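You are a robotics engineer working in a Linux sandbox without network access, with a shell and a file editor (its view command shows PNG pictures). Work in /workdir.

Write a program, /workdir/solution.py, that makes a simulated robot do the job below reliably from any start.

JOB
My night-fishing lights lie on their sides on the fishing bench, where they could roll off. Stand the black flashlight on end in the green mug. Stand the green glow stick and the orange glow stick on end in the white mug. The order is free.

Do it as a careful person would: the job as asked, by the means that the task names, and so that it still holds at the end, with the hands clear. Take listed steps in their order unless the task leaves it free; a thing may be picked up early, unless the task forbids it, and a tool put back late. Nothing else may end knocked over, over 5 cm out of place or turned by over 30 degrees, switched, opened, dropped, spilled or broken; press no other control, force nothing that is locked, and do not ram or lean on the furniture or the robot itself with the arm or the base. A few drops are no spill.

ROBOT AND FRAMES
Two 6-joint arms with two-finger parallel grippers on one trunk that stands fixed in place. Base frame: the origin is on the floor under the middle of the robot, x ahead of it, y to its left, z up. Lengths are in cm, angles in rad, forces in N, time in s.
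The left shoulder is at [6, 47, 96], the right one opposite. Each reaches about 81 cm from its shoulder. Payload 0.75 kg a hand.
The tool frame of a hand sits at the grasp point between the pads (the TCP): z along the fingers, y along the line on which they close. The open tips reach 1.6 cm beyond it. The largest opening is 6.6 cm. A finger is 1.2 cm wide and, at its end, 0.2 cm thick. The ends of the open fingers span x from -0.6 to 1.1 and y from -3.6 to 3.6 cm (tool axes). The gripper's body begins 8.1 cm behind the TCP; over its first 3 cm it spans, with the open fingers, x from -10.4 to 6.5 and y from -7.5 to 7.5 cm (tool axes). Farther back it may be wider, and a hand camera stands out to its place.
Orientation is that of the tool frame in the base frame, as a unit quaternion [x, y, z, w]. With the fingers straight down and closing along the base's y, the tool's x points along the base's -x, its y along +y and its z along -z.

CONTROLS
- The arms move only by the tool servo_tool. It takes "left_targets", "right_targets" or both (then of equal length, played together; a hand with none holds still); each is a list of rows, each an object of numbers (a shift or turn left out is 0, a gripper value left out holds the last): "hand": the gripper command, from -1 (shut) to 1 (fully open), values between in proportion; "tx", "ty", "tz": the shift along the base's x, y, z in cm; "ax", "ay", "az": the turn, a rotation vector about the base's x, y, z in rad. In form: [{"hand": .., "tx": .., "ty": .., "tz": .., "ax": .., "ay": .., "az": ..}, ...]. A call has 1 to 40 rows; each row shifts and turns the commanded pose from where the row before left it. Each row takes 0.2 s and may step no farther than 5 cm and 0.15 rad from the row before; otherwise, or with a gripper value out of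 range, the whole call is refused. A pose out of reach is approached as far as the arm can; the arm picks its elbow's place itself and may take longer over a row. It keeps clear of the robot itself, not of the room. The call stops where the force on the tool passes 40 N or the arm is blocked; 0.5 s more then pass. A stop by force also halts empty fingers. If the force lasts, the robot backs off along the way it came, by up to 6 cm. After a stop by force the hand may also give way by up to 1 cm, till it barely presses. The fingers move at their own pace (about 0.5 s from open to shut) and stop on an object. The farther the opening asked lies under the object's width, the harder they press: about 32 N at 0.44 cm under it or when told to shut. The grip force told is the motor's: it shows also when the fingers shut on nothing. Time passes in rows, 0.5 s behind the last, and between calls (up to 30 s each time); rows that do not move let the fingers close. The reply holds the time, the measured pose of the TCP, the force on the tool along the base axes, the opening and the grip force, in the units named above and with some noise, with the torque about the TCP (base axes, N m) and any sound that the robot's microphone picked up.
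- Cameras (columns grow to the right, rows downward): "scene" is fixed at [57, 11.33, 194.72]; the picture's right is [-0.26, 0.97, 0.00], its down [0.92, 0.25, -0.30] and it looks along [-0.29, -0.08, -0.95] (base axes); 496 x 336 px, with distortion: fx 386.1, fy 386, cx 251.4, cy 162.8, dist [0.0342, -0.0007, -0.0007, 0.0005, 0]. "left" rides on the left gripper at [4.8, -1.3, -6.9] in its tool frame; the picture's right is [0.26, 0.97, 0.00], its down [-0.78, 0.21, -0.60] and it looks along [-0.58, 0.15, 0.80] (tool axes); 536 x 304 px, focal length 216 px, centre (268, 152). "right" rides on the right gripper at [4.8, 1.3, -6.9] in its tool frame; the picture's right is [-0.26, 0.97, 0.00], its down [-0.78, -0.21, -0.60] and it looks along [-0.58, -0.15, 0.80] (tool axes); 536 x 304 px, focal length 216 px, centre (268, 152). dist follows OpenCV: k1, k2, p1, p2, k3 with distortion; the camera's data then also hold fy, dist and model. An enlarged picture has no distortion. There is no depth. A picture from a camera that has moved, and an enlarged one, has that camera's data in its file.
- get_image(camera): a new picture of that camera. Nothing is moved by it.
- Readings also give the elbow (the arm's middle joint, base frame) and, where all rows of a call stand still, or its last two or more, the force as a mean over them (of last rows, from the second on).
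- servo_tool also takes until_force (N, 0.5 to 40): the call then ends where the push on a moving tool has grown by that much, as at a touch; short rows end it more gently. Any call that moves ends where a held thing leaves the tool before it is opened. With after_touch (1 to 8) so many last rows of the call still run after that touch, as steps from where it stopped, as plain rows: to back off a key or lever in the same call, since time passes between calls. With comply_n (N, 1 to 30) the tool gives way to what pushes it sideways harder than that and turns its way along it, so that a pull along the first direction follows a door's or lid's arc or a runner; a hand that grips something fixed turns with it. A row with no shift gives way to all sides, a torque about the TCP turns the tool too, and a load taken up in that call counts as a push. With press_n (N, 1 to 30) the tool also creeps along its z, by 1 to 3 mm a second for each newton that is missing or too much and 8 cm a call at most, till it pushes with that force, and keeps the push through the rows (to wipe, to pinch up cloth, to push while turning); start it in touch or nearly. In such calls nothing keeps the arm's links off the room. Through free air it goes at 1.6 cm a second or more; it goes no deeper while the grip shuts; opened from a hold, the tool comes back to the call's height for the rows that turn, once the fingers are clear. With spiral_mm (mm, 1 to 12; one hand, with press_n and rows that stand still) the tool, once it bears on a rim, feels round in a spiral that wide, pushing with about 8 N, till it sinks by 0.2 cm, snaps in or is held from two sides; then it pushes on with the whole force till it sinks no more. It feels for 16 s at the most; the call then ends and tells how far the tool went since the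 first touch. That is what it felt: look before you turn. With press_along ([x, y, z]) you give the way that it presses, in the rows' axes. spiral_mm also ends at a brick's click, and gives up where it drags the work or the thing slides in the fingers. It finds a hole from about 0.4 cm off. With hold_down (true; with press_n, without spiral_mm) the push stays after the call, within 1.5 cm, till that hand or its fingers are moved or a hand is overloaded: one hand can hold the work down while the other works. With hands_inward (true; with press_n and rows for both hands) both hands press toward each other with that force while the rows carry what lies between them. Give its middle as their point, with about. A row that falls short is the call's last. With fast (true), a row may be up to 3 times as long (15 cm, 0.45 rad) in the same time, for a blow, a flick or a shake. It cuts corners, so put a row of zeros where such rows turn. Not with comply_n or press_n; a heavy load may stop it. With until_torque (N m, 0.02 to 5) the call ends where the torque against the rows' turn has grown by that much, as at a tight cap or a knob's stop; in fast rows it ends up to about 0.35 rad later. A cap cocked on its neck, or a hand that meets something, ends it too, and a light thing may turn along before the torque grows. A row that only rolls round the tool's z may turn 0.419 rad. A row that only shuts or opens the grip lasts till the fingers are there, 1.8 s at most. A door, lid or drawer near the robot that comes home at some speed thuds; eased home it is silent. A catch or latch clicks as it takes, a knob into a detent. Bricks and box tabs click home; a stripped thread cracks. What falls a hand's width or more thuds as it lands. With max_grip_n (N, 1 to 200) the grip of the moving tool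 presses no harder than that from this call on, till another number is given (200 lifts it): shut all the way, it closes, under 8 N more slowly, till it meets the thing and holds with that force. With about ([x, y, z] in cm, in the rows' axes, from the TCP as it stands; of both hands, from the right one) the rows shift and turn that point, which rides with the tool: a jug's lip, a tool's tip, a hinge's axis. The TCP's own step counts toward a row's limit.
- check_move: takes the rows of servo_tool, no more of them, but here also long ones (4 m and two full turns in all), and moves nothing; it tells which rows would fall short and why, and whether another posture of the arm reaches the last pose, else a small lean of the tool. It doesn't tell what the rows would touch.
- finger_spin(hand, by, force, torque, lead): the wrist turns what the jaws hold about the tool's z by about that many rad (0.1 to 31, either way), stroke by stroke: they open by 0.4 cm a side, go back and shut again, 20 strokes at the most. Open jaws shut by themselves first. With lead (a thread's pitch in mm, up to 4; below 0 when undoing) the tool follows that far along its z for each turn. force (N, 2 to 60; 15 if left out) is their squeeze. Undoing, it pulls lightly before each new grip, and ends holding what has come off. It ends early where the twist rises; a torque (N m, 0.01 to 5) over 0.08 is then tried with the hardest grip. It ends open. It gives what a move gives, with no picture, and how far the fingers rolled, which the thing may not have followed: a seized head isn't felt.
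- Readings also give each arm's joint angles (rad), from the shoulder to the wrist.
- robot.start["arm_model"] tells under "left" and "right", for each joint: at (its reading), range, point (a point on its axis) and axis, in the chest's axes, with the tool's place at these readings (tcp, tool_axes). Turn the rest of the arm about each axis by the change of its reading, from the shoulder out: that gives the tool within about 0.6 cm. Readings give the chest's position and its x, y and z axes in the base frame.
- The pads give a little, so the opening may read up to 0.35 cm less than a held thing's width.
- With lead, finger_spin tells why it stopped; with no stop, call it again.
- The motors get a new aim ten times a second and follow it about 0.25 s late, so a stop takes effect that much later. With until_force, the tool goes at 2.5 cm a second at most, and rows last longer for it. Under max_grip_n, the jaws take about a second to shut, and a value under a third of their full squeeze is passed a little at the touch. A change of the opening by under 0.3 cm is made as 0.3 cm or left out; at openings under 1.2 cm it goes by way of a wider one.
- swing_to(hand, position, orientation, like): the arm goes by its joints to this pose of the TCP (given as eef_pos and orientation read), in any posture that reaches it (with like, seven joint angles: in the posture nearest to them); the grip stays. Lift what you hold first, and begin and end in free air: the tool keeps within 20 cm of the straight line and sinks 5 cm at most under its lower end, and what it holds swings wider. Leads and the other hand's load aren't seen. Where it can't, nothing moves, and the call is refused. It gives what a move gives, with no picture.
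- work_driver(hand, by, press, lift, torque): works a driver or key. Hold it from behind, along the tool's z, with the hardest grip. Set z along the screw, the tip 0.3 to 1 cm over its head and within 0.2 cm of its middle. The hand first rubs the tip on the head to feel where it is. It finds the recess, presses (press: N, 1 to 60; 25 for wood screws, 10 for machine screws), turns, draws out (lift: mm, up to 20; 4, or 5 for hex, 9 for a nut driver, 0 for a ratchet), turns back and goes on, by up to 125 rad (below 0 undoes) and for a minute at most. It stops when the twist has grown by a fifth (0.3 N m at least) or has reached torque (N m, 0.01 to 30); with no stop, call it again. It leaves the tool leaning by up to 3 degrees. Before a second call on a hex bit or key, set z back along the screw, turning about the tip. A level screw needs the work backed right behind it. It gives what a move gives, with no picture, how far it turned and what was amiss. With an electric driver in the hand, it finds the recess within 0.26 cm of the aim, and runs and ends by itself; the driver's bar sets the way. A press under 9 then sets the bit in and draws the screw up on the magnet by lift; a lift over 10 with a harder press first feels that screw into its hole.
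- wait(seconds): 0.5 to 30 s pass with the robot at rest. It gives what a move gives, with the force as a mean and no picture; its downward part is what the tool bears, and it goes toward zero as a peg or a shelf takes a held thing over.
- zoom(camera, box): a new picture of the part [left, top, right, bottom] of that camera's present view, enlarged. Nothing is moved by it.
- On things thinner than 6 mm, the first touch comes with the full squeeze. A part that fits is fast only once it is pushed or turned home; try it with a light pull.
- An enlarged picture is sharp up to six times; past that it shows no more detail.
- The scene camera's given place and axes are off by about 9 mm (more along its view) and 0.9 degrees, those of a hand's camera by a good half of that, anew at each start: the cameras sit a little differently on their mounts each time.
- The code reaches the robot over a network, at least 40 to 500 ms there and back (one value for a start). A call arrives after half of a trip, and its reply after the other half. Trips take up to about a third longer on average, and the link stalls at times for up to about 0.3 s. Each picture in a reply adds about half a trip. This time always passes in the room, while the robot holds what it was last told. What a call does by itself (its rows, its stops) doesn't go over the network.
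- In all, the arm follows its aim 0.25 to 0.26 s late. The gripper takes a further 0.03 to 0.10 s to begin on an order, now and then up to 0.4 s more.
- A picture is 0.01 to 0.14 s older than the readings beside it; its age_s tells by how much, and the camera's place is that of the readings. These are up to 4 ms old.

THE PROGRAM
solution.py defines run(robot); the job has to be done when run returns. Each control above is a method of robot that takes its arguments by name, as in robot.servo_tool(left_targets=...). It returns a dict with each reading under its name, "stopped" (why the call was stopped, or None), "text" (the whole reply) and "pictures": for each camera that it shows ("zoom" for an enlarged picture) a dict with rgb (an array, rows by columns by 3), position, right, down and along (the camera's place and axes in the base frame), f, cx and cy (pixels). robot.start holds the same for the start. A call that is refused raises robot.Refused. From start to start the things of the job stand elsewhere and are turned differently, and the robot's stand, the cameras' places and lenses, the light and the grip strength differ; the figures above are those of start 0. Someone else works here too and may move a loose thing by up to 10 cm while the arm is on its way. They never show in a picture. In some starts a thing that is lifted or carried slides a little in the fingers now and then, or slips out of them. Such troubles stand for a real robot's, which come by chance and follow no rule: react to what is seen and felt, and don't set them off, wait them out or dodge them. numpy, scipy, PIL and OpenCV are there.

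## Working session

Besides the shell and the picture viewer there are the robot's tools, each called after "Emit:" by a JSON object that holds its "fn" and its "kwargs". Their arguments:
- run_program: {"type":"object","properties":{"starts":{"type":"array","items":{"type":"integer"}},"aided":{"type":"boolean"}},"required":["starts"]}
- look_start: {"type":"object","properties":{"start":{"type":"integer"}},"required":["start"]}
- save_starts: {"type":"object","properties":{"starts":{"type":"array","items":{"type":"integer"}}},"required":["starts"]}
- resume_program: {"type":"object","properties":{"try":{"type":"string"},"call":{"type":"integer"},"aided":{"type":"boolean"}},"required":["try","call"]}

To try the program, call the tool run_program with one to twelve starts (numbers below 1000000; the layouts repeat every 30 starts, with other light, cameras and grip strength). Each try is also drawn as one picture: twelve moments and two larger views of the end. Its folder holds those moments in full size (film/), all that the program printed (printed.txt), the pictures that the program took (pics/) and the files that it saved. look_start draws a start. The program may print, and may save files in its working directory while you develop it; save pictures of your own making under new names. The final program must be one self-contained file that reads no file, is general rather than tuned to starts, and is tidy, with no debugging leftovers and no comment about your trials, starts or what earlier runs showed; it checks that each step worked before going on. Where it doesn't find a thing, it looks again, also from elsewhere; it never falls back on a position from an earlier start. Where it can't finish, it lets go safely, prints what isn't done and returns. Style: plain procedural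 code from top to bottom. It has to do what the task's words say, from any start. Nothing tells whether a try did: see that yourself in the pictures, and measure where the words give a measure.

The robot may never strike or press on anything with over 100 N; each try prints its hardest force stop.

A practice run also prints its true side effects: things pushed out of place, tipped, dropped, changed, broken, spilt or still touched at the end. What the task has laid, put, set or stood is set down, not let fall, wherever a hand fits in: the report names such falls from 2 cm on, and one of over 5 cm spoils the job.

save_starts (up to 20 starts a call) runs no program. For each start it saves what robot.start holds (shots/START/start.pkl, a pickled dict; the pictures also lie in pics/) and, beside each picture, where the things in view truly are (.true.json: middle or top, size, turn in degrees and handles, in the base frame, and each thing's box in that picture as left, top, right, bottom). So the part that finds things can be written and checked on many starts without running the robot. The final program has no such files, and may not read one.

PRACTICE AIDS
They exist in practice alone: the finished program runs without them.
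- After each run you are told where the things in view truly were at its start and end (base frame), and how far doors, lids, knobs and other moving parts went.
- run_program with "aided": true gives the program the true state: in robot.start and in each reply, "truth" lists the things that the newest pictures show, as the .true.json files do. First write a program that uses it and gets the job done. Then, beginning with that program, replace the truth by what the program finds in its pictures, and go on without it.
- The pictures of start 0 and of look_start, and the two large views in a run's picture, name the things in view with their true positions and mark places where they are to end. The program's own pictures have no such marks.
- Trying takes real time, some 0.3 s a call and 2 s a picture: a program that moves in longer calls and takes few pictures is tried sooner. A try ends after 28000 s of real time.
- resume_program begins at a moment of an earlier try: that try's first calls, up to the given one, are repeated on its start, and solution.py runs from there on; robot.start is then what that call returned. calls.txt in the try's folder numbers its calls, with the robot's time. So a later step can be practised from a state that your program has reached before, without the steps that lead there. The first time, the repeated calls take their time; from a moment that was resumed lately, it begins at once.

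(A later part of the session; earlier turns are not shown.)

```bash
cd /workdir && cat src/c_plan.py src/d_motion.py
```

```text
# ---------------------------------------------------------------- arm model and planning

def spin(axis, angles):
    return turn(np.multiply.outer(angles, np.eye(3)[axis]))


def shoulder(hand):
    return np.array([6.0, -47.0 * SIDE[hand], 96.0])


def arm_pose(hand, joints):
    """Tool position, tool rotation and forearm direction for joint angles (one set or many)."""
    q = np.moveaxis(joints, -1, 0)
    base = spin(2, SIDE[hand] * q[0])
    forearm = base @ spin(1, q[1] + q[2])
    tool = forearm @ spin(2, SIDE[hand] * q[3]) @ spin(1, q[4]) @ spin(2, SIDE[hand] * q[5])
    elbow = shoulder(hand) + UPPER_ARM * (base @ spin(1, q[1] + UPPER_ARM_BEND))[..., 2]
    return elbow + FOREARM * forearm[..., 2] + HAND_LENGTH * tool[..., 2], tool, forearm[..., 2]


def joints_for(hand, poses):
    """Joint angles for tool poses; a pose out of reach gives the stretched arm."""
    position, tool = (np.array([pose[k] for pose in poses]) for k in (0, 1))
    x, y, z = (position - HAND_LENGTH * tool[..., 2] - shoulder(hand)).T
    cosine = (x * x + y * y + z * z - UPPER_ARM ** 2 - FOREARM ** 2) / (2 * UPPER_ARM * FOREARM)
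    elbow = np.arccos(np.clip(cosine, -1, 1))
    pitch = np.arctan2(np.hypot(x, y), z) - np.arctan2(FOREARM * np.sin(elbow), UPPER_ARM + FOREARM * np.cos(elbow))
    yaw = np.arctan2(y, x)
    wrist = (spin(2, yaw) @ spin(1, pitch + elbow)).transpose(0, 2, 1) @ tool
    return np.column_stack([
        SIDE[hand] * yaw, pitch - UPPER_ARM_BEND, elbow + UPPER_ARM_BEND,
        SIDE[hand] * np.arctan2(wrist[:, 1, 2], wrist[:, 0, 2]), np.arccos(np.clip(wrist[:, 2, 2], -1, 1)),
        SIDE[hand] * np.arctan2(wrist[:, 2, 1], -wrist[:, 2, 0])])


def park_pose(hand):
    return np.array([30.0, -47.0 * SIDE[hand], 116.0]), np.diag([-1.0, 1.0, -1.0])


def park_posture(hand):
    return joints_for(hand, [park_pose(hand)])[0]


def headroom(joints):
    """The least distance to a joint's limit over a run of postures; negative if the run breaks."""
    if len(joints) > 1 and abs(np.diff(joints, axis=0)).max() > 1.2:
        return -1.0
    return min((joints - JOINT_LOW).min(), (JOINT_HIGH - joints).min())


def hand_balls(hand, opening):
    """Balls (x, y, z, radius) in the tool frame that cover the hand; the first four are the fingertips."""
    finger = [(0.25, 0.3, 1.1, 0.55), (0.15, 0.6, -0.2, 0.85)]
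    finger += [(x * side, y, z, r) for x, y, z, r in ((0.6, 1.0, -1.9, 1.1), (1.1, 1.4, -4.2, 1.5), (0.9, 1.5, -6.7, 1.6))
               for side in (-1, 1)]
    balls = [(x, side * (opening / 2 + y), z, r) for x, y, z, r in finger for side in (-1, 1)]
    balls += [(x, y, -9.5, 1.8) for x in (-1.9, 1.5) for y in np.linspace(-6.1, 6.1, 7)]
    balls += [(5.6, 1.5 * SIDE[hand], -8.4, 1.3), (-5, 0, -11.5, 2.2), (-9, -0.6, -12, 3), (-9, 0.6, -12, 3)]
    return np.array(balls + [(0, 0, z, 3.4) for z in (-13, -16.5, -20)])


def light_balls(name, pose):
    light = LIGHTS[name]
    centres = place(pose, np.outer(np.linspace(-1, 1, 9), UP) * (light["length"] - light["radius"]) / 2)
    return np.column_stack([centres, np.full(9, light["radius"])])


def box_gap(*excess):
    """Signed distance to a box, given how far a point lies beyond each pair of its sides."""
    excess = np.stack(np.broadcast_arrays(*excess))
    return np.linalg.norm(np.maximum(excess, 0), axis=0) + np.minimum(excess.max(0), 0)


def gap_to_things(world, points, skip=()):
    """Distance from points to the nearest thing on the bench."""
    height = points[..., 2]
    gap = gap_to_clutter(world["clutter"], points)
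    for name, pose in world["things"].items():
        if name in skip:
            continue
        x, y, z = np.moveaxis(place(inverse(pose), points), -1, 0)
        if name in MUGS:
            gap = np.minimum(gap, box_gap(np.hypot(x, y) - MUG_RADIUS, height - MUG_RIM))
            gap = np.minimum(gap, box_gap(abs(x - 5.5) - 2.2, abs(y) - 0.8, height - MUG_RIM + 0.5))
        else:
            gap = np.minimum(gap, box_gap(np.hypot(x, y) - LIGHTS[name]["radius"], abs(z) - LIGHTS[name]["length"] / 2))
    return gap


def gap_to_clutter(clutter, points):
    """Distance from points to the other things, which are known only by the wood that they hide."""
    def on_map(kind, height, of):
        ground = clutter["eye"] + (of - clutter["eye"]) * (clutter["eye"][2] - CLUTTER_PLANE) / (clutter["eye"][2] - height)
        cells = (ground - clutter["origin"])[..., :2] / CLUTTER_CELL
        return map_coordinates(clutter[kind], np.moveaxis(cells, -1, 0), order=1, mode="nearest")

    height = points[..., 2]
    beside = np.minimum(on_map("tall", CLUTTER_PLANE, points), on_map("tall", BENCH + 10, points))
    behind = 0.8 * on_map("tall", np.minimum(height, BENCH + 40)[..., None], points)
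    tall = box_gap(np.maximum(beside, behind), height - BENCH - 27)
    return np.minimum(tall, box_gap(on_map("low", CLUTTER_PLANE, points), height - BENCH - 3))


def clearance(world, hand, joints, opening, held=None, skip=()):
    """For each posture, the least gap from the arm, and the (name, pose in the tool) it holds, to the room."""
    position, tool, forearm = arm_pose(hand, joints)
    balls = hand_balls(hand, opening)
    near_bench = np.arange(len(balls)) < 4
    if held:
        balls = np.vstack([balls, light_balls(*held)])
        near_bench = np.r_[near_bench, np.ones(9, bool)]
    centres = position[:, None] + balls[:, :3] @ tool.transpose(0, 2, 1)
    arm = (position - HAND_LENGTH * tool[..., 2])[:, None] - np.array([[5], [11], [17], [23]]) * forearm[:, None]
    centres, radii = np.concatenate([centres, arm], 1), np.r_[balls[:, 3], [3.3] * 4]
    over_bench = np.where(np.r_[near_bench, [False] * 4], np.inf, centres[..., 2] - BENCH)
    return (np.minimum(gap_to_things(world, centres, skip), over_bench) - radii).min(1)


def swing_shapes(hand, first, last, held, part):
    """Runs of postures from one to another: direct and arched ones first, then ones that bulge every way.

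    What is held is kept on a straight line where that can be done.
    """
    middle, hump = held[1][0] if held else np.zeros(3), abs(np.sin(np.pi * part)) ** 0.7
    for straight, arch, pace in itertools.product((True, False) if held else (False,), (0, 3, 6, 10, 15), (1, 2, 0.5)):
        share = np.hstack([np.tile(part, 3), np.tile(1 - (1 - part ** max(pace, 1)) ** max(1 / pace, 1), 3)])
        position, tool, _ = arm_pose(hand, first + (last - first) * share)
        line = position + tool @ middle
        line = line[0] + part * (line[-1] - line[0]) if straight else line
        yield joints_for(hand, list(zip(line - tool @ middle + arch * hump * UP, tool)))
    for bulge in sorted(np.random.default_rng(0).normal(0, 0.3, (200, 6)), key=np.linalg.norm):
        yield first + (last - first) * part + bulge * hump


def plan_swing(world, hand, first, last, opening, held=None):
    """A run of postures from one to another that keeps clear of the things and over the bench; or None."""
    skip = held[:1] if held else ()
    part = np.linspace(0, 1, int(abs(last - first).max() / 0.08) + 10)[:, None]
    ends = clearance(world, hand, np.array([first, last]), opening, held, skip)
    wanted = np.minimum(2.5, np.minimum(ends[0] + 8 * part[:, 0], ends[1] + 8 * (1 - part[:, 0])) - 0.5)
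    room = min(0.0, headroom(first[None]), headroom(last[None])) - 0.05
    for joints in swing_shapes(hand, first, last, held, part):
        position = arm_pose(hand, joints)[0]
        nearest, _, lowest = position.min(0) - position[[0, -1]].min(0)
        if (headroom(joints) > room and abs(np.diff(joints, axis=0)).max() < 0.3 and nearest > -5 and lowest > -2.5
                and (clearance(world, hand, joints, opening, held, skip) >= wanted).all()):
            return joints
    return None


def rating(room, gap):
    """How comfortable a move is, from its joint headroom and its gap to the things around."""
    return 8 * min(room, 0.25) + 1.5 * min(gap, 2.0) if room > 0.06 and gap > 0.8 else -np.inf


def plan_grips(world, name, pose, insets, slants):
    """The possible ways to take a lying light, the best first."""
    opening, plans = LIGHTS[name]["opening"], []
    for hand, end, inset, slant, roll in itertools.product(SIDE, (0, np.pi), insets, slants, ROLLS):
        light = (pose[0], turn(end * UP) @ pose[1])
        grip = grip_pose(name, slant, inset, roll)
        tool = chain(light, grip)
        way_in = joints_for(hand, [backed(tool, back) for back in (STATIONS[0], 10.5, 7, 4.5, 2, 0)])
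        if headroom(way_in) <= 0.06:
            continue
        gap = (clearance(world, hand, way_in, opening, skip=[name]) - [1.5, 0.8, 0.4, 0, 0, 0]).min()
        cost = 0.15 * list(slants).index(slant) + 0.3 * insets.index(inset) + 6 * roll ** 2
        cost += 0.4 * world["tried"].count((name, hand, slant))
        for draw_back in (0.0, 0.5, 1.0) if gap > 0.8 else ():
            lift = [raised(backed(tool, part * draw_back / tool[1][2, 2] * -1), part * (1 - draw_back))
                    for part in np.linspace(0, LIFT, 6)]
            way_out = joints_for(hand, lift)
            gap_out = clearance(world, hand, way_out, opening, (name, inverse(grip)), [name]).min()
            score = rating(min(headroom(way_in), headroom(way_out)), min(gap, gap_out + 0.5))
            if score > -np.inf:
                plans.append(dict(name=name, hand=hand, light=light, grip=grip, slant=slant, inset=inset,
                                  start=way_in[0], lift=lift[-1][0] - tool[0], lifted=way_out[-1],
                                  score=score - cost - 0.8 * draw_back))
    return sorted(plans, key=lambda plan: -plan["score"])


def stand_spot(world, name):
    """Where a light's foot goes, from the mug's middle, and the way down along it.

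    The sticks share their mug, so each goes to one side of it and leans a little outward.
    """
    mug = LIGHTS[name]["mug"]
    if name == "flashlight":
        return np.zeros(3), -UP
    sides = ring(1.0, 24)
    others = [light_balls(other, world["things"][other])[:, :3] - world["things"][mug][0]
              for other in world["standing"] if LIGHTS[other]["mug"] == mug]
    side = sides[0]
    if others:
        apart = np.linalg.norm(1.7 * sides[:, None, :2] - np.vstack(others)[:, :2], axis=2)
        side = sides[np.argmax(apart.min(1) + 0.2 * apart.mean(1))]
    return 1.5 * side, -unit(UP + 0.06 * side)


def plan_stands(world, hand, held, posture):
    """The postures from which a held light can be lowered into its mug, the best first."""
    name, in_hand = held
    mug, width, plans = LIGHTS[name]["mug"], 2 * LIGHTS[name]["radius"] + 1, []
    offset, down = stand_spot(world, name)
    foot = world["things"][mug][0] + offset - UP * (MUG_RIM - MUG_FLOOR)
    for heading, hover in itertools.product(np.arange(-2.6, 2.61, 0.13), (12.0, 17.0)):
        tool = chain(upright(foot, down, name, heading), inverse(in_hand))
        way_in = joints_for(hand, [raised(tool, height) for height in (hover, 8, 4, 0)] + [backed(tool, 5)])
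        if headroom(way_in) > 0.06:
            gap = clearance(world, hand, way_in, width, skip=[name, mug]).min() + 0.3
            score = rating(headroom(way_in) - 0.08, gap) - 0.05 * hover - 0.25 * abs(way_in[0] - posture).max()
            if score > -np.inf and clearance(world, hand, way_in[:1], width, held, [name])[0] > 1.8:
                plans.append((score, way_in[0]))
    return [joints for _, joints in sorted(plans, key=lambda plan: -plan[0])]


def plan_direct(world, name):
    """The best way to take a lying light from where it is straight to its mug, or None."""
    light, failed = LIGHTS[name], []
    for grip in plan_grips(world, name, world["things"][name], light["insets"], light["slants"]):
        hand, held = grip["hand"], (name, inverse(grip["grip"]))
        kind = hand, grip["slant"], grip["light"][1][0, 2] > 0
        if failed.count(kind) >= 2:
            continue
        stands = plan_stands(world, hand, held, grip["lifted"])[:3]
        if (any(plan_swing(world, hand, grip["lifted"], goal, 2 * light["radius"], held) is not None for goal in stands)
                and plan_swing(world, hand, park_posture(hand), grip["start"], light["opening"]) is not None):
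            return dict(grip, direct=True)
        failed.append(kind)
    return None


def plan_lays(world, hand, held, origin):
    """Tool poses, one after another, that lay a held light on a free spot from which it can go to its mug."""
    name, in_hand = held
    light, edge = LIGHTS[name], world["clutter"]["edge"]
    across = unit(np.cross([0, 1, 0], in_hand[1][:, 2]))
    squared = in_hand[0], np.column_stack([across, np.cross(in_hand[1][:, 2], across), in_hand[1][:, 2]])
    grips = ((taker, grip_pose(name, slant, light["insets"][0])) for slant in light["slants"] for taker in SIDE)
    grips = list(itertools.islice(((taker, grip) for taker, grip in grips
                                   if plan_stands(world, taker, (name, inverse(grip)), park_posture(taker))), 3))

    def is_free(hand, tool):
        way = joints_for(hand, [backed(tool, STATIONS[0]), backed(tool, 6), tool, raised(tool, 6), raised(tool, LIFT)])
        return headroom(way) > 0.15 and clearance(world, hand, way, light["opening"], skip=[name]).min() > 1.3

    spots = [lying([x, y, BENCH + light["rest"]], heading) for x in np.arange(edge + 5, 60, 2.5)
             for y in np.arange(-42, 42, 3) for heading in np.arange(-2.4, 2.41, 0.4)]
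    axes = np.array([light_balls(name, spot)[:, :3] for spot in spots])
    free = np.minimum(gap_to_things(world, axes, [name]) - light["radius"], axes[..., 0] - edge - 1).min(1)
    for index in np.argsort(0.04 * np.linalg.norm(axes[:, 4] - origin, axis=1) - np.minimum(free, 5)):
        tool, other_way = chain(spots[index], inverse(squared)), chain(spots[index], (np.zeros(3), turn([np.pi, 0, 0])))
        if (free[index] > 2 and is_free(hand, tool)
                and any(is_free(taker, chain(spot, grip)) for taker, grip in grips for spot in (spots[index], other_way))):
            yield tool


def plan_relay(world, name):
    """A way to take a light that can't go straight to its mug, so as to lay it somewhere better; or None."""
    light, pose = LIGHTS[name], world["things"][name]
    insets = tuple(light["length"] * share for share in (0.5, 0.35, 0.2))
    for grip in plan_grips(world, name, pose, insets, np.radians([90, 75, 105, 60]))[:5]:
        if (plan_swing(world, grip["hand"], park_posture(grip["hand"]), grip["start"], light["opening"]) is not None
                and next(plan_lays(world, grip["hand"], (name, inverse(grip["grip"])), pose[0]), None) is not None):
            return dict(grip, direct=False)
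    return None


def plan_next(world):
    """The plan for the light that is easiest to take now, or None; at a pinch it may brush low things."""
    names = [name for name, light in LIGHTS.items()
             if name in world["things"] and light["mug"] in world["things"] and name not in world["standing"]]
    for leeway, planner in itertools.product((0.0, 3.0), (plan_direct, plan_relay)):
        room = dict(world, clutter=dict(world["clutter"], low=world["clutter"]["low"] + leeway))
        plans = [plan for plan in (planner(room, name) for name in names) if plan]
        if plans:
            return max(plans, key=lambda plan: plan["score"])
    return None

# ---------------------------------------------------------------- moving the arms

def read_pose(reply, hand):
    return np.array(reply[f"{hand}_eef_pos"], float), Rotation.from_quat(reply[f"{hand}_orientation"]).as_matrix()


def make_arm(robot, hand):
    """An arm's state: its readings, its camera's mount and what is known of its errors.

    twist turns the tool frame as read into the true one; lead is how far each joint's command is ahead
    within its play; held is the name of the light in the fingers and its pose in the tool frame.
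    """
    pose = read_pose(robot.start, hand)
    mount = chain(inverse(pose), camera_pose(robot.start["pictures"][hand]))
    return dict(hand=hand, read=pose, width=robot.start[f"{hand}_width"], given_mount=mount, mount=mount,
                mount_fit=0.5, twist=np.eye(3), play=JOINT_PLAY, lead=np.zeros(6), held=None)


def tool_pose(arm):
    return arm["read"][0], arm["read"][1] @ arm["twist"]


def posture(arm):
    return joints_for(arm["hand"], [tool_pose(arm)])[0]


def steps_between(first, last, step):
    """Equal shifts and turns that lead from one pose to another."""
    shift, swing = last[0] - first[0], turn_vector(last[1] @ first[1].T)
    count = int(max(np.linalg.norm(shift) / step, np.linalg.norm(swing) / 0.13)) + 1
    return [(shift / count, swing / count)] * count


def rows_through(poses, step):
    """The rows that shift and turn the commanded pose through a run of poses."""
    return [dict(zip(("tx", "ty", "tz", "ax", "ay", "az"), np.concatenate(row).tolist()))
            for first, last in zip(poses, poses[1:]) for row in steps_between(first, last, step)]


def send(robot, arm, rows):
    """Play rows on an arm; tells whether they ran to their end."""
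    for first in range(0, len(rows), 40):
        reply = robot.servo_tool(**{f"{arm['hand']}_targets": rows[first:first + 40]})
        arm.update(read=read_pose(reply, arm["hand"]), width=reply[f"{arm['hand']}_width"])
        if reply["stopped"]:
            return False
    return True


def follow(robot, arm, poses, step=2.5):
    """Lead the tool along straight lines through poses, taking up each joint's play where it turns back."""
    path = [arm["read"]]
    for position, rotation in poses:
        for shift, swing in steps_between(path[-1], (position, rotation @ arm["twist"].T), step):
            path.append((path[-1][0] + shift, turn(swing) @ path[-1][1]))
    joints, leads = joints_for(arm["hand"], path), [arm["lead"]]
    for change in np.diff(joints, axis=0):
        leads.append(np.clip(leads[-1] + 8 * change, -arm["play"], arm["play"]))
    aims = list(zip(*arm_pose(arm["hand"], joints + leads - leads[0])[:2]))
    if not send(robot, arm, rows_through(aims, step + 0.5)):
        arm["lead"] = np.zeros(6)
        return False
    arm["lead"] = leads[-1]
    if abs(joints[-1] - joints[0]).max() < 0.15:
        taken_up = leads[-1] - leads[0] + joints[-1] - joints_for(arm["hand"], [arm["read"]])[0]
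        reversed_ = abs(leads[-1] - leads[0]) > 1.6 * arm["play"]
        play = np.clip(0.4 * arm["play"] + 0.3 * abs(taken_up), 0.4 * JOINT_PLAY, 2 * JOINT_PLAY)
        arm["play"] = np.where(reversed_, play, arm["play"])
        arm["lead"] = np.clip(np.where(abs(leads[-1]) > 0.9 * abs(arm["play"]), 2 * leads[-1], leads[0] + taken_up),
                              -arm["play"], arm["play"])
    return True


def go_to(robot, arm, pose, tolerance=0.25):
    """Go straight to a pose and correct what is left over; tells whether the tool got there."""
    for _ in range(3):
        if not follow(robot, arm, [pose], 1.0):
            return False
        if np.linalg.norm(pose[0] - arm["read"][0]) < tolerance:
            break
    return np.linalg.norm(pose[0] - arm["read"][0]) < tolerance + 0.8


def touch_down(robot, arm, pose, sink):
    """Lower the tool to a pose and on, by sink at most, till it trails its command; then ease off."""
    aim, free = pose[0][2], follow(robot, arm, [pose], 0.5)
    while free and aim > pose[0][2] - sink + 0.1 and arm["read"][0][2] - aim < 0.35:
        aim, free = aim - 0.25, follow(robot, arm, [raised(tool_pose(arm), -0.25)])
    if free:
        commanded = arm_pose(arm["hand"], joints_for(arm["hand"], [arm["read"]])[0] + arm["lead"])
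        send(robot, arm, rows_through([raised(commanded, min(0.0, aim - arm["read"][0][2])), arm["read"]], 0.5))
        arm["lead"] = np.zeros(6)


def swing(robot, world, arm, goal):
    """Take the arm through free air to a posture."""
    joints = plan_swing(world, arm["hand"], posture(arm), goal, arm["width"], arm["held"])
    return joints is not None and follow(robot, arm, list(zip(*arm_pose(arm["hand"], joints[1:])[:2])))


def set_fingers(robot, arm, opening):
    return send(robot, arm, [{"hand": float(np.clip(2 * opening / FULL_OPENING - 1, -1, 1))}])


def park(robot, world, arm):
    """Take an empty hand to its place out of the scene camera's view, by way of a rise if need be."""
    for _ in range(3):
        if swing(robot, world, arm, park_posture(arm["hand"])):
            break
        follow(robot, arm, [raised(backed(tool_pose(arm), 3), 4)])
    arm["twist"] = np.eye(3)
```

```bash
cd /workdir && cat src/e_survey.py src/f_job.py
```

```text
# ---------------------------------------------------------------- finding the things

def scene_view(robot, world, box=None):
    """A picture from the scene camera, or an enlarged part of it, with the parked hands masked."""
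    if box is None:
        view = make_view(robot.get_image(camera="scene")["pictures"]["scene"])
    else:
        view = make_view(robot.zoom(camera="scene", box=box)["pictures"]["zoom"])
    view["pose"] = view["pose"][0] + world["scene_shift"], view["pose"][1]
    for hand in SIDE:
        hide(view, place(park_pose(hand), np.vstack([ball[:3] + ring(ball[3] + 2, 8) for ball in hand_balls(hand, FULL_OPENING)])))
    return view


def enlarge(robot, world, view, point):
    size = np.array(view["hidden"].shape[::-1])
    middle = np.clip(project(view, point), size / 8, size * 7 / 8)
    return scene_view(robot, world, np.r_[middle - size / 8, middle + size / 8].round().astype(int).tolist())


def hand_view(robot, arm):
    """A picture from a hand's camera, with the fingers masked."""
    view = make_view(robot.get_image(camera=arm["hand"])["pictures"][arm["hand"]])
    arm["read"] = chain(view["pose"], inverse(arm["given_mount"]))
    if arm["mount_fit"] < 0.85 and arm["width"] > FULL_OPENING - 0.1:
        calibrate_mount(view, arm)
    view["pose"] = chain(tool_pose(arm), arm["mount"])
    for side in (-1, 1):
        root = itertools.product((-3.6, 0.5), side * (arm["width"] / 2 + np.array([0.5, 5.0])), (-5.0, -8.0))
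        for part in (finger_corners(side, arm["width"], -5.5), list(root)):
            hide(view, place(tool_pose(arm), part), margin=4)
    return view


def calibrate_mount(view, arm):
    """Find how the camera truly sits on the hand from where the open fingers show."""
    def outlines(at):
        parts = [silhouette(view, at, finger_corners(side, arm["width"], -2.5), "flashlight", 120) for side in (-1, 1)]
        return [(points[points[:, 2] > -2.2], outward[points[:, 2] > -2.2], cue) for points, outward, cue in parts]

    tool, _, quality = fit_pose(view, outlines, arm["read"], 0.6, 0.01, 28)
    if quality > arm["mount_fit"]:
        arm.update(mount=chain(inverse(tool), view["pose"]), mount_fit=quality)


def note_mug(world, view, centre, taken=()):
    """Tell which mug it is that has its rim there, find its handle and note it; gives its name."""
    green, _, points = overhead(view, "green", MUG_RIM - 2, around(centre, 8), 0.2)
    name = "green mug" if green[np.linalg.norm((points - centre)[..., :2], axis=2) < 8].mean() > 0.015 else "white mug"
    view = dict(view, hidden=view["hidden"].copy())
    hide(view, centre + mug_corners())
    headings = np.arange(72) * np.pi / 36
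    pixels = project(view, centre - 1.5 * UP + np.arange(4.5, 7.4, 0.2)[:, None, None] * level(headings))
    seen = sample(view["hidden"], pixels, 1.0) == 0
    cover = (sample(view["cues"]["cool"], pixels) * seen).sum(0) / (seen.sum(0) + 1)
    score = sum(weight * np.roll(cover, by) for by, weight in ((-5, -1), (-1, 0.5), (0, 1), (1, 0.5), (5, -1)))
    if name not in taken:
        if name in world["things"]:
            carry_along(world, name, centre)
        world["things"][name] = centre, turn(headings[np.argmax(score)] * UP)
    return name


def known_mugs(world):
    return [name for name in MUGS if name in world["things"]]


def find_mugs(robot, world, view):
    """Find the mugs in the scene camera's view, confirming each in an enlarged picture."""
    fits, noted = [], []
    for guess, score in spot_mugs(view, (bench_edge(view), *BENCH_AREA[1:]), 5):
        pose, share, _ = fit_mug(view, guess, [1, 1, 0.03], 0.01, 3)
        expected = any(np.linalg.norm(pose[0] - world["things"][name][0]) < 4 for name in known_mugs(world))
        fits.append((score + share + 0.3 * expected, pose))
    for score, pose in sorted(fits, key=lambda fit: -fit[0])[:2]:
        if score > 0.92:
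            close = enlarge(robot, world, view, pose[0] - 3 * UP)
            noted.append(note_mug(world, close, fit_mug(close, pose, [1, 1, 0.03], 0.01, 6)[0][0], noted))


def carry_along(world, mug, centre):
    """Note a mug's new place, and that of the lights in it."""
    shift = centre - world["things"][mug][0]
    for name in [mug] + [name for name in world["standing"] if LIGHTS[name]["mug"] == mug]:
        world["things"][name] = world["things"][name][0] + shift, world["things"][name][1]


def name_light(view, pose, cue):
    """Which light a fitted one is, by its colour."""
    if cue == "flashlight":
        return cue
    pixels = project(view, place(pose, np.linspace(-0.8, 0.8, 12)[:, None, None] * light_corners("green stick")))
    return max(("green stick", "orange stick"), key=lambda name: sample(view["cues"][name], pixels).sum())


def find_lying(robot, world, view):
    """Find the lights that lie on the bench, confirming each in an enlarged picture."""
    edge, found = bench_edge(view), {}
    mugs = np.reshape([world["things"][mug][0][:2] for mug in known_mugs(world)], (-1, 2))
    for names in (["flashlight"], ["green stick", "orange stick"]):
        kind, cue = names[0], LIGHTS[names[0]]["cue"]
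        fits = [fit_light(view, kind, cue, nearby(guess, 1.5, 0.12), [1, 1, 0.03], [0.1, 0.02], 3)
                for guess in spot_lights(view, kind, edge, 5)]
        for guess, share, _ in sorted(fits, key=lambda fit: -fit[1]):
            in_mug = (np.linalg.norm(mugs - guess[0][:2], axis=1) < MUG_RADIUS + 1).any()
            if share > 0.35 and not in_mug and not set(names) <= set(found):
                close, guesses = enlarge(robot, world, view, guess[0]), nearby(laid_level(guess), 1.0, 0.1)
                pose, share, _ = fit_light(close, kind, cue, guesses, [0.6, 0.6, 0.03], [0.1, 0.02], 8)
                name, evidence = name_light(close, pose, cue), share + light_contrast(close, kind, cue, pose)
                if share > 0.45 and evidence > (1.25 if name in world["standing"] else 1.0):
                    found.setdefault(name, laid_level(pose))
    return found


def laid_level(pose, about=0.0):
    """A fitted light turned level about a point of its axis."""
    heading = np.arctan2(pose[1][1, 2], pose[1][0, 2])
    return lying(place(pose, about * UP) - about * level(heading), heading)


def survey(robot, world):
    """Map the bench from the scene camera; the mugs and what stands in them are kept where they don't show."""
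    view = scene_view(robot, world)
    find_mugs(robot, world, view)
    found = find_lying(robot, world, view)
    world["standing"] = [name for name in world["standing"] if name not in found]
    world["things"] = {name: world["things"][name] for name in known_mugs(world) + world["standing"]} | found
    world["clutter"] = map_clutter(view, world["things"])


def locate_mug(arm, view, world, name, reach):
    """Find a mug in a hand's view, within reach of where it was; gives the middle of its rim or None.

    As the mug stands upright, its seeming tilt is the hand's error, and is taken out.
    """
    centre = world["things"][name][0]
    others = [world["things"][other][0] for other in known_mugs(world) if other != name]
    fits = [fit_mug(view, (centre, np.eye(3)), [1, 1, 0.6], 0.05, 16)]
    if fits[0][1] < 0.4 or fits[0][2] < 0.7:
        fits += [fit_mug(view, pose, [1, 1, 0.6], 0.05, 10) for pose, _ in spot_mugs(view, around(centre, reach), 3)]
    fits = [(pose, share, quality) for pose, share, quality in fits
            if share > 0.24 and share * quality > 0.14 and all(np.linalg.norm(pose[0] - other) > 6 for other in others)]
    if not fits:
        return None
    mug = max(fits, key=lambda fit: fit[1] + fit[2])[0]
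    fix, (position, rotation) = turn(np.cross(mug[1][:, 2], UP)), tool_pose(arm)
    arm["twist"] = arm["read"][1].T @ fix @ rotation
    view["pose"] = chain(tool_pose(arm), arm["mount"])
    return position + fix @ (mug[0] - position)


def look_down_on(robot, world, arm, point):
    """Take a hand's picture from above a point, or give None where the hand can't get."""
    hand = arm["hand"]
    x, y, _ = point - shoulder(hand)
    for tilt, heading, distance in itertools.product((0.0, 0.25, 0.5), (0.0, np.arctan2(y, x)), (12, 17)):
        rotation = turn(heading * UP) @ turn([0, -tilt, 0]) @ park_pose(hand)[1]
        goal = joints_for(hand, [(np.r_[point[:2], MUG_RIM] - rotation @ [-5, 0, distance], rotation)])
        if headroom(goal) > 0.05 and clearance(world, hand, goal, FULL_OPENING)[0] > 2.5:
            if swing(robot, world, arm, goal[0]):
                return hand_view(robot, arm)
    return None


def nearer_arm(arms, point):
    return arms["left" if point[1] > 0 else "right"]


def calibrate_scene(robot, world, arms):
    """Look at a mug with a hand, and shift the scene camera and its map so that both agree."""
    for name in known_mugs(world):
        arm = nearer_arm(arms, world["things"][name][0])
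        view = look_down_on(robot, world, arm, world["things"][name][0])
        centre = None if view is None else locate_mug(arm, view, world, name, 12)
        park(robot, world, arm)
        if centre is not None and np.linalg.norm(centre - world["things"][name][0]) < 6:
            shift = (centre - world["things"][name][0]) * [1, 1, 0]
            world["scene_shift"] = world["scene_shift"] + shift
            world["things"] = {thing: (pose[0] + shift, pose[1]) for thing, pose in world["things"].items()}
            clutter = world["clutter"]
            clutter.update(eye=clutter["eye"] + shift, origin=clutter["origin"] + shift, edge=clutter["edge"] + shift[0])
            return True
    return False


def note_if_standing(arm, view, world, name):
    """Look for a light in its mug in a hand's view, and note how it stands there."""
    light = LIGHTS[name]
    centre = locate_mug(arm, view, world, light["mug"], 6)
    if centre is not None:
        carry_along(world, light["mug"], centre)
    centre = world["things"][light["mug"]][0]
    spots = np.vstack([np.zeros((1, 3)), ring(0.5, 6), ring(1, 12)]) * (MUG_BORE - light["radius"])
    depth = UP * (MUG_RIM - MUG_FLOOR)
    guesses = [upright(centre - depth + foot, unit(foot - top - depth), name) for foot in spots for top in spots]
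    pose, _, quality = fit_light(view, name, "shade" if name == "flashlight" else name, guesses, [0.7, 0.7, 0.3], 0.1, 12)
    inside = np.linalg.norm((pose[0] - centre)[:2]) < MUG_BORE and pose[1][2, 2] < -0.8
    top = project(view, place(pose, np.outer(np.linspace(-0.5, -0.17, 12) * light["length"], UP)))
    seen = sample(view["hidden"], top, 1.0) == 0
    if inside and quality > 0.3 and np.sum(sample(view["cues"][name], top) * seen) > 0.5 * max(seen.sum(), 5):
        world["things"][name] = pose
        world["standing"].append(name)
    return name in world["standing"]


def note_missing(view, world):
    """Look on the bench in a hand's view for the things whose place isn't known, and note them."""
    edge = world["clutter"]["edge"]
    if len(known_mugs(world)) < len(MUGS):
        for guess, _ in spot_mugs(view, (edge, *BENCH_AREA[1:]), 3):
            pose, share, quality = fit_mug(view, guess, [1, 1, 0.3], 0.03, 10)
            if share > 0.4 and quality > 0.5:
                note_mug(world, view, np.r_[pose[0][:2], MUG_RIM], known_mugs(world))
    for name in LIGHTS:
        for guess in spot_lights(view, name, edge, 3) if name not in world["things"] else ():
            pose, share, _ = fit_light(view, name, name, nearby(guess, 1.5, 0.12), [1, 1, 0.5], [0.1, 0.05], 8)
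            if share > 0.5 and share + light_contrast(view, name, name, pose) > 1.1:
                position, rotation = laid_level(pose)
                world["things"].setdefault(name, (np.r_[position[:2], guess[0][2]], rotation))


def search_by_hand(robot, world, arms):
    """Look with the hands for what the scene camera doesn't show: along the bench, then in the mugs."""
    for y in (-35, -15, 12, 30):
        if len(world["things"]) < len(MUGS) + len(LIGHTS):
            point = np.array([world["clutter"]["edge"] + 10, y, BENCH])
            arm = nearer_arm(arms, point)
            view = look_down_on(robot, world, arm, point)
            if view is not None:
                note_missing(view, world)
            park(robot, world, arm)
            world["clutter"] = map_clutter(scene_view(robot, world), world["things"])
    for name, light in LIGHTS.items():
        if name not in world["things"] and light["mug"] in world["things"]:
            point = world["things"][light["mug"]][0]
            arm = nearer_arm(arms, point)
            view = look_down_on(robot, world, arm, point)
            if view is not None:
                note_if_standing(arm, view, world, name)
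            park(robot, world, arm)

# ---------------------------------------------------------------- the job

def is_holding(arm):
    """Tell from the fingers' width whether the light is still between them."""
    if arm["held"] and abs(arm["width"] - (1.85 * LIGHTS[arm["held"][0]]["radius"] - 0.1)) > 0.55:
        print(f"The {arm['held'][0]} is not in the fingers.")
        arm["held"] = None
    return arm["held"] is not None


def see_lying(robot, arm, plan, light, reach):
    """Find the light ahead of the fingers, within reach of where it was; gives its pose or None."""
    name, view = plan["name"], hand_view(robot, arm)
    pose, share, quality = fit_light(view, name, name, nearby(light, reach, 0.1), [1, 1, 0.2 + 0.2 * reach], [0.1, 0.04], 14)
    pose = laid_level(pose, plan["inset"] - LIGHTS[name]["length"] / 2)
    moved = np.linalg.norm(chain(pose, plan["grip"])[0] - chain(light, plan["grip"])[0])
    return pose if share > 0.3 and quality > 0.45 and moved < reach + 0.8 else None


def fit_held(view, name, before):
    """Fit a held light in the tool frame, taking the least slide that explains the picture; or give None."""
    def fit(guesses):
        return fit_light(view, name, name, guesses, [0.3, 0.12, 0.3], [0.025, 0.04], 12)

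    still, pivot = fit([before]), place(inverse(before), TIP) * UP
    fits = [(still[1] + still[2] + 0.15, still)]
    for angle in np.arange(-0.84, 0.4, 0.12) if still[2] < 0.8 else ():
        position, rotation = chain(before, chain((pivot, turn(angle * before[1][1])), (-pivot, np.eye(3))))
        slid = fit([(position + along * rotation[:, 2] + depth * np.cross([0, 1, 0], rotation[:, 2]), rotation)
                    for along in (-2, -1, 0, 1, 2) for depth in (-0.5, 0, 0.5)])
        fits.append((slid[1] + slid[2] - 0.4 * abs(angle), slid))
    pose, _, quality = max(fits, key=lambda fit: fit[0])[1]
    return pose if quality > 0.45 else None


def top_unmoved(view, name, pose):
    """Tell whether the top of a held light still shows where it was."""
    points, outward, cue = silhouette(view, pose, light_corners(name), name)
    top = points[:, 2] < 0.1 - LIGHTS[name]["length"] / 2
    offset, strength, visible = find_edges(view, pose, (points[top], outward[top], cue), 6)
    return np.sum((strength > 0.3) & (abs(offset) < 3)) >= 0.4 * visible.sum()


def see_held(robot, arm, over_mug=False):
    """Find how the light sits in the fingers now; gives the view, with the light masked, and whether it did.

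    The flashlight's foot can't be told from the dark inside of a mug, so there only its top is checked.
    """
    (name, before), view = arm["held"], hand_view(robot, arm)
    from_tool = dict(view, pose=arm["mount"])
    if over_mug and name == "flashlight":
        pose = before if top_unmoved(from_tool, name, before) else None
    else:
        pose = fit_held(from_tool, name, before)
    arm.update(held=(name, pose or before), view=view)
    hide(view, place(chain(tool_pose(arm), arm["held"][1]), light_corners(name, 0.1)))
    return view, pose is not None


def take(robot, world, arm, plan):
    """Grip a lying light and lift it; tells whether it is in the hand."""
    name, light = plan["name"], plan["light"]
    world["tried"].append((name, arm["hand"], plan["slant"]))
    set_fingers(robot, arm, LIGHTS[name]["opening"])
    if not swing(robot, world, arm, plan["start"]):
        return False
    for back, reach in zip(STATIONS[1:] + (0.9,), (2.5, 1.5, 1.0)):
        light = see_lying(robot, arm, plan, light, reach)
        if light is None:
            print(f"The {name} is not where it was.")
            return False
        tool = chain(light, plan["grip"])
        if not go_to(robot, arm, backed(tool, back), 0.15 + 0.06 * back):
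            print(f"The hand was held up on its way to the {name}.")
            return False
    touch_down(robot, arm, tool, 0.25)
    if not set_fingers(robot, arm, 0):
        follow(robot, arm, [raised(tool_pose(arm), 0.2)])
        set_fingers(robot, arm, 0)
    arm["held"] = name, inverse(plan["grip"])
    if is_holding(arm):
        del world["things"][name]
        arm["taken"] = tool, (tool[0] + plan["lift"], tool[1])
        follow(robot, arm, [raised(tool, 1.5), arm["taken"][1]], 1.5)
    if is_holding(arm):
        see_held(robot, arm)
    return is_holding(arm)


def foot_of(tool, held):
    return place(chain(tool, held[1]), UP * LIGHTS[held[0]]["length"] / 2)


def release_pose(world, arm):
    """The tool pose, nearest to its present heading, that stands the held light in its mug.

    It is raised as far as is needed for the opening fingers to stay off the rim.
    """
    name, in_hand = arm["held"]
    offset, down = stand_spot(world, name)
    centre = world["things"][LIGHTS[name]["mug"]][0]
    facing = chain(tool_pose(arm), in_hand)[1][:, 0]
    light = upright(centre + offset - UP * (MUG_RIM - MUG_FLOOR), down, name, np.arctan2(facing[1], facing[0]))
    tool = chain(light, inverse(in_hand))
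    fingers = np.vstack([finger_corners(side, arm["width"] + RELEASE, back)
                         for side in (-1, 1) for back in np.arange(-4, 1.6, 0.2)])
    fingers = place(tool, fingers) - centre
    over_rim = fingers[np.hypot(fingers[:, 0], fingers[:, 1]) > MUG_BORE - 0.3]
    return raised(tool, max(0.0, 0.1 - over_rim[:, 2].min()))


def plan_looks(world, arm, hover):
    """Postures near the one over the mug that show the mug past the fingers and the held light against wood."""
    hand, name, looks = arm["hand"], arm["held"][0], []
    position, rotation, _ = arm_pose(hand, hover)
    ahead = unit(rotation[:, 2] * [1, 1, 0])
    aside, rim = np.cross(UP, ahead), world["things"][LIGHTS[name]["mug"]][0] + ring(MUG_RADIUS + 1.0)
    for back, side, rise, bow in itertools.product((0, 4, 8, 12), range(-12, 13, 4), (1, 5), (0, 0.25, 0.5)):
        tool = position - back * ahead + side * aside + rise * UP, turn(bow * aside) @ rotation
        camera, foot, joints = chain(tool, arm["mount"]), foot_of(tool, arm["held"]), joints_for(hand, [tool])
        seen = np.mean(sample(arm["view"]["hidden"], project(dict(arm["view"], pose=camera), rim), 1.0) == 0)
        backdrop = camera[0] + (foot - camera[0]) * (BENCH + 1 - camera[0][2]) / (foot[2] - camera[0][2])
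        plain = min(gap_to_things(world, backdrop[None])[0], min(backdrop[0], foot[0]) - world["clutter"]["edge"] - 2)
        if headroom(joints) > 0.08 and clearance(world, hand, joints, arm["width"], arm["held"])[0] > 2:
            score = min(seen, 0.9) + 0.08 * min(plain, 2) - 0.01 * (np.hypot(back, side) + rise) - 0.1 * bow
            looks.append((score, joints[0]))
    return [joints for _, joints in sorted(looks, key=lambda look: -look[0])]


def swing_to_first(robot, world, arm, goals):
    """Carry the held light to the first of some postures that it can get to."""
    return any(is_holding(arm) and swing(robot, world, arm, goal) for goal in goals[:4]) and is_holding(arm)


def find_mug_from_aside(robot, world, arm):
    """Carry the held light to where the hand sees its mug, from more sides if need be; gives its place or None."""
    hovers, eyes = plan_stands(world, arm["hand"], arm["held"], posture(arm)), []
    while hovers and len(eyes) < 3:
        looks = [joints for joints in plan_looks(world, arm, hovers[0])
                 if all(np.linalg.norm(arm_pose(arm["hand"], joints)[0] - eye) > 9 for eye in eyes)]
        if not swing_to_first(robot, world, arm, looks):
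            break
        eyes.append(tool_pose(arm)[0])
        centre = locate_mug(arm, see_held(robot, arm)[0], world, LIGHTS[arm["held"][0]]["mug"], 14)
        if centre is not None:
            return centre
    return None


def lower_into_mug(robot, world, arm, confirmed):
    """Lower the held light into the mug below it, looking at both on the way; tells whether it got down.

    The fingers hide most of the mug, so a mug whose place was confirmed from aside need not be seen.
    """
    name = arm["held"][0]
    mug, heights = LIGHTS[name]["mug"], list(HEIGHTS)
    for _ in range(len(HEIGHTS) + 3):
        outside = foot_of(tool_pose(arm), arm["held"])[2] > MUG_RIM - 1
        view, known = see_held(robot, arm, over_mug=True)
        if outside and not known:
            print(f"The {name} has slid in the fingers.")
            return False
        pose, share, quality = fit_mug(view, (world["things"][mug][0], np.eye(3)), [0.8, 0.8, 0.3], 0.01, 14)
        if share > 0.1 and quality > 0.45:
            carry_along(world, mug, pose[0])
        elif outside and not confirmed:
            print(f"The {mug} doesn't show below the {name}.")
            return False
        tool = release_pose(world, arm)
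        off = foot_of(tool_pose(arm), arm["held"]) - foot_of(tool, arm["held"])
        astray = np.linalg.norm(off[:2])
        if astray > 3.5 or np.linalg.norm(turn_vector(tool[1] @ tool_pose(arm)[1].T)) > 0.3:
            return False
        height = off[2] if astray > 0.9 and heights[0] < HEIGHTS[0] else heights.pop(0)
        if not (go_to(robot, arm, raised(tool, height)) and is_holding(arm)):
            print(f"The {name} did not get into the {mug}.")
            return False
        if not heights:
            touch_down(robot, arm, tool, LIGHTS[name]["sink"])
            return True
    return False


def stand(robot, world, arm):
    """Carry the held light to its mug and stand it in there; tells whether it was seen standing."""
    name = arm["held"][0]
    mug = LIGHTS[name]["mug"]
    for attempt in range(4):
        centre = find_mug_from_aside(robot, world, arm)
        if centre is None:
            return False
        confirmed = attempt > 0 and np.linalg.norm(centre - world["things"][mug][0]) < 2
        carry_along(world, mug, centre)
        if not swing_to_first(robot, world, arm, plan_stands(world, arm["hand"], arm["held"], posture(arm))):
            return False
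        if lower_into_mug(robot, world, arm, confirmed):
            let_go(robot, arm)
            return note_if_standing(arm, hand_view(robot, arm), world, name)
        if is_holding(arm):
            follow(robot, arm, [raised(tool_pose(arm), max(0.5, MUG_RIM + 3 - foot_of(tool_pose(arm), arm["held"])[2]))], 1.0)
        if not is_holding(arm):
            return False
    return False


def let_go(robot, arm):
    """Open the fingers a little and draw them back from what they held."""
    set_fingers(robot, arm, arm["width"] + RELEASE)
    arm["held"] = None
    follow(robot, arm, [backed(tool_pose(arm), 5)], 0.8)
    set_fingers(robot, arm, FULL_OPENING)


def lay_down(robot, world, arm):
    """Lay the held light where it is easy to take up again, or else back where it was taken."""
    lays = itertools.islice(plan_lays(world, arm["hand"], arm["held"], arm["taken"][0][0]), 6)
    for tool, above in [(tool, raised(tool, LIFT)) for tool in lays] + [arm["taken"]]:
        if is_holding(arm) and swing(robot, world, arm, joints_for(arm["hand"], [above])[0]):
            break
    else:
        tool = tool_pose(arm)
    if is_holding(arm):
        lowest = place(chain(tool, arm["held"][1]), light_corners(arm["held"][0]))[:, 2].min()
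        tool = raised(tool, max(0.0, BENCH - lowest - 0.3))
        go_to(robot, arm, raised(tool, 1.2))
        touch_down(robot, arm, tool, 0.75)
        let_go(robot, arm)


def withdraw(robot, world, arm):
    """Bring an empty hand back from wherever it stopped."""
    position, rotation = tool_pose(arm)
    if position[2] < MUG_RIM:
        set_fingers(robot, arm, max(arm["width"], STICK["opening"]))
        follow(robot, arm, [backed((position, rotation), min(12, (position[2] - MUG_RIM - 2) / rotation[2, 2]))], 1.5)
    park(robot, world, arm)


def run(robot):
    arms = {hand: make_arm(robot, hand) for hand in SIDE}
    world = dict(things={}, standing=[], tried=[], scene_shift=np.zeros(3))
    for hand, arm in arms.items():
        calibrate_mount(make_view(robot.start["pictures"][hand]), arm)
        follow(robot, arm, [park_pose(hand)], 4)
    calibrated, idle = False, 0
    survey(robot, world)
    for _ in range(ROUNDS):
        calibrated = calibrated or calibrate_scene(robot, world, arms)
        search_by_hand(robot, world, arms)
        plan = plan_next(world)
        if plan is not None:
            arm = arms[plan["hand"]]
            if take(robot, world, arm, plan) and plan["direct"]:
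                stand(robot, world, arm)
            if is_holding(arm):
                lay_down(robot, world, arm)
            withdraw(robot, world, arm)
        survey(robot, world)
        idle = 0 if plan else idle + 1
        if len(world["standing"]) == len(LIGHTS) or idle == 3:
            break
    for name, light in LIGHTS.items():
        if name in world["standing"]:
            print(f"The {name} stands in the {light['mug']}.")
        else:
            print(f"Not done: the {name} does not stand in the {light['mug']}.")
```

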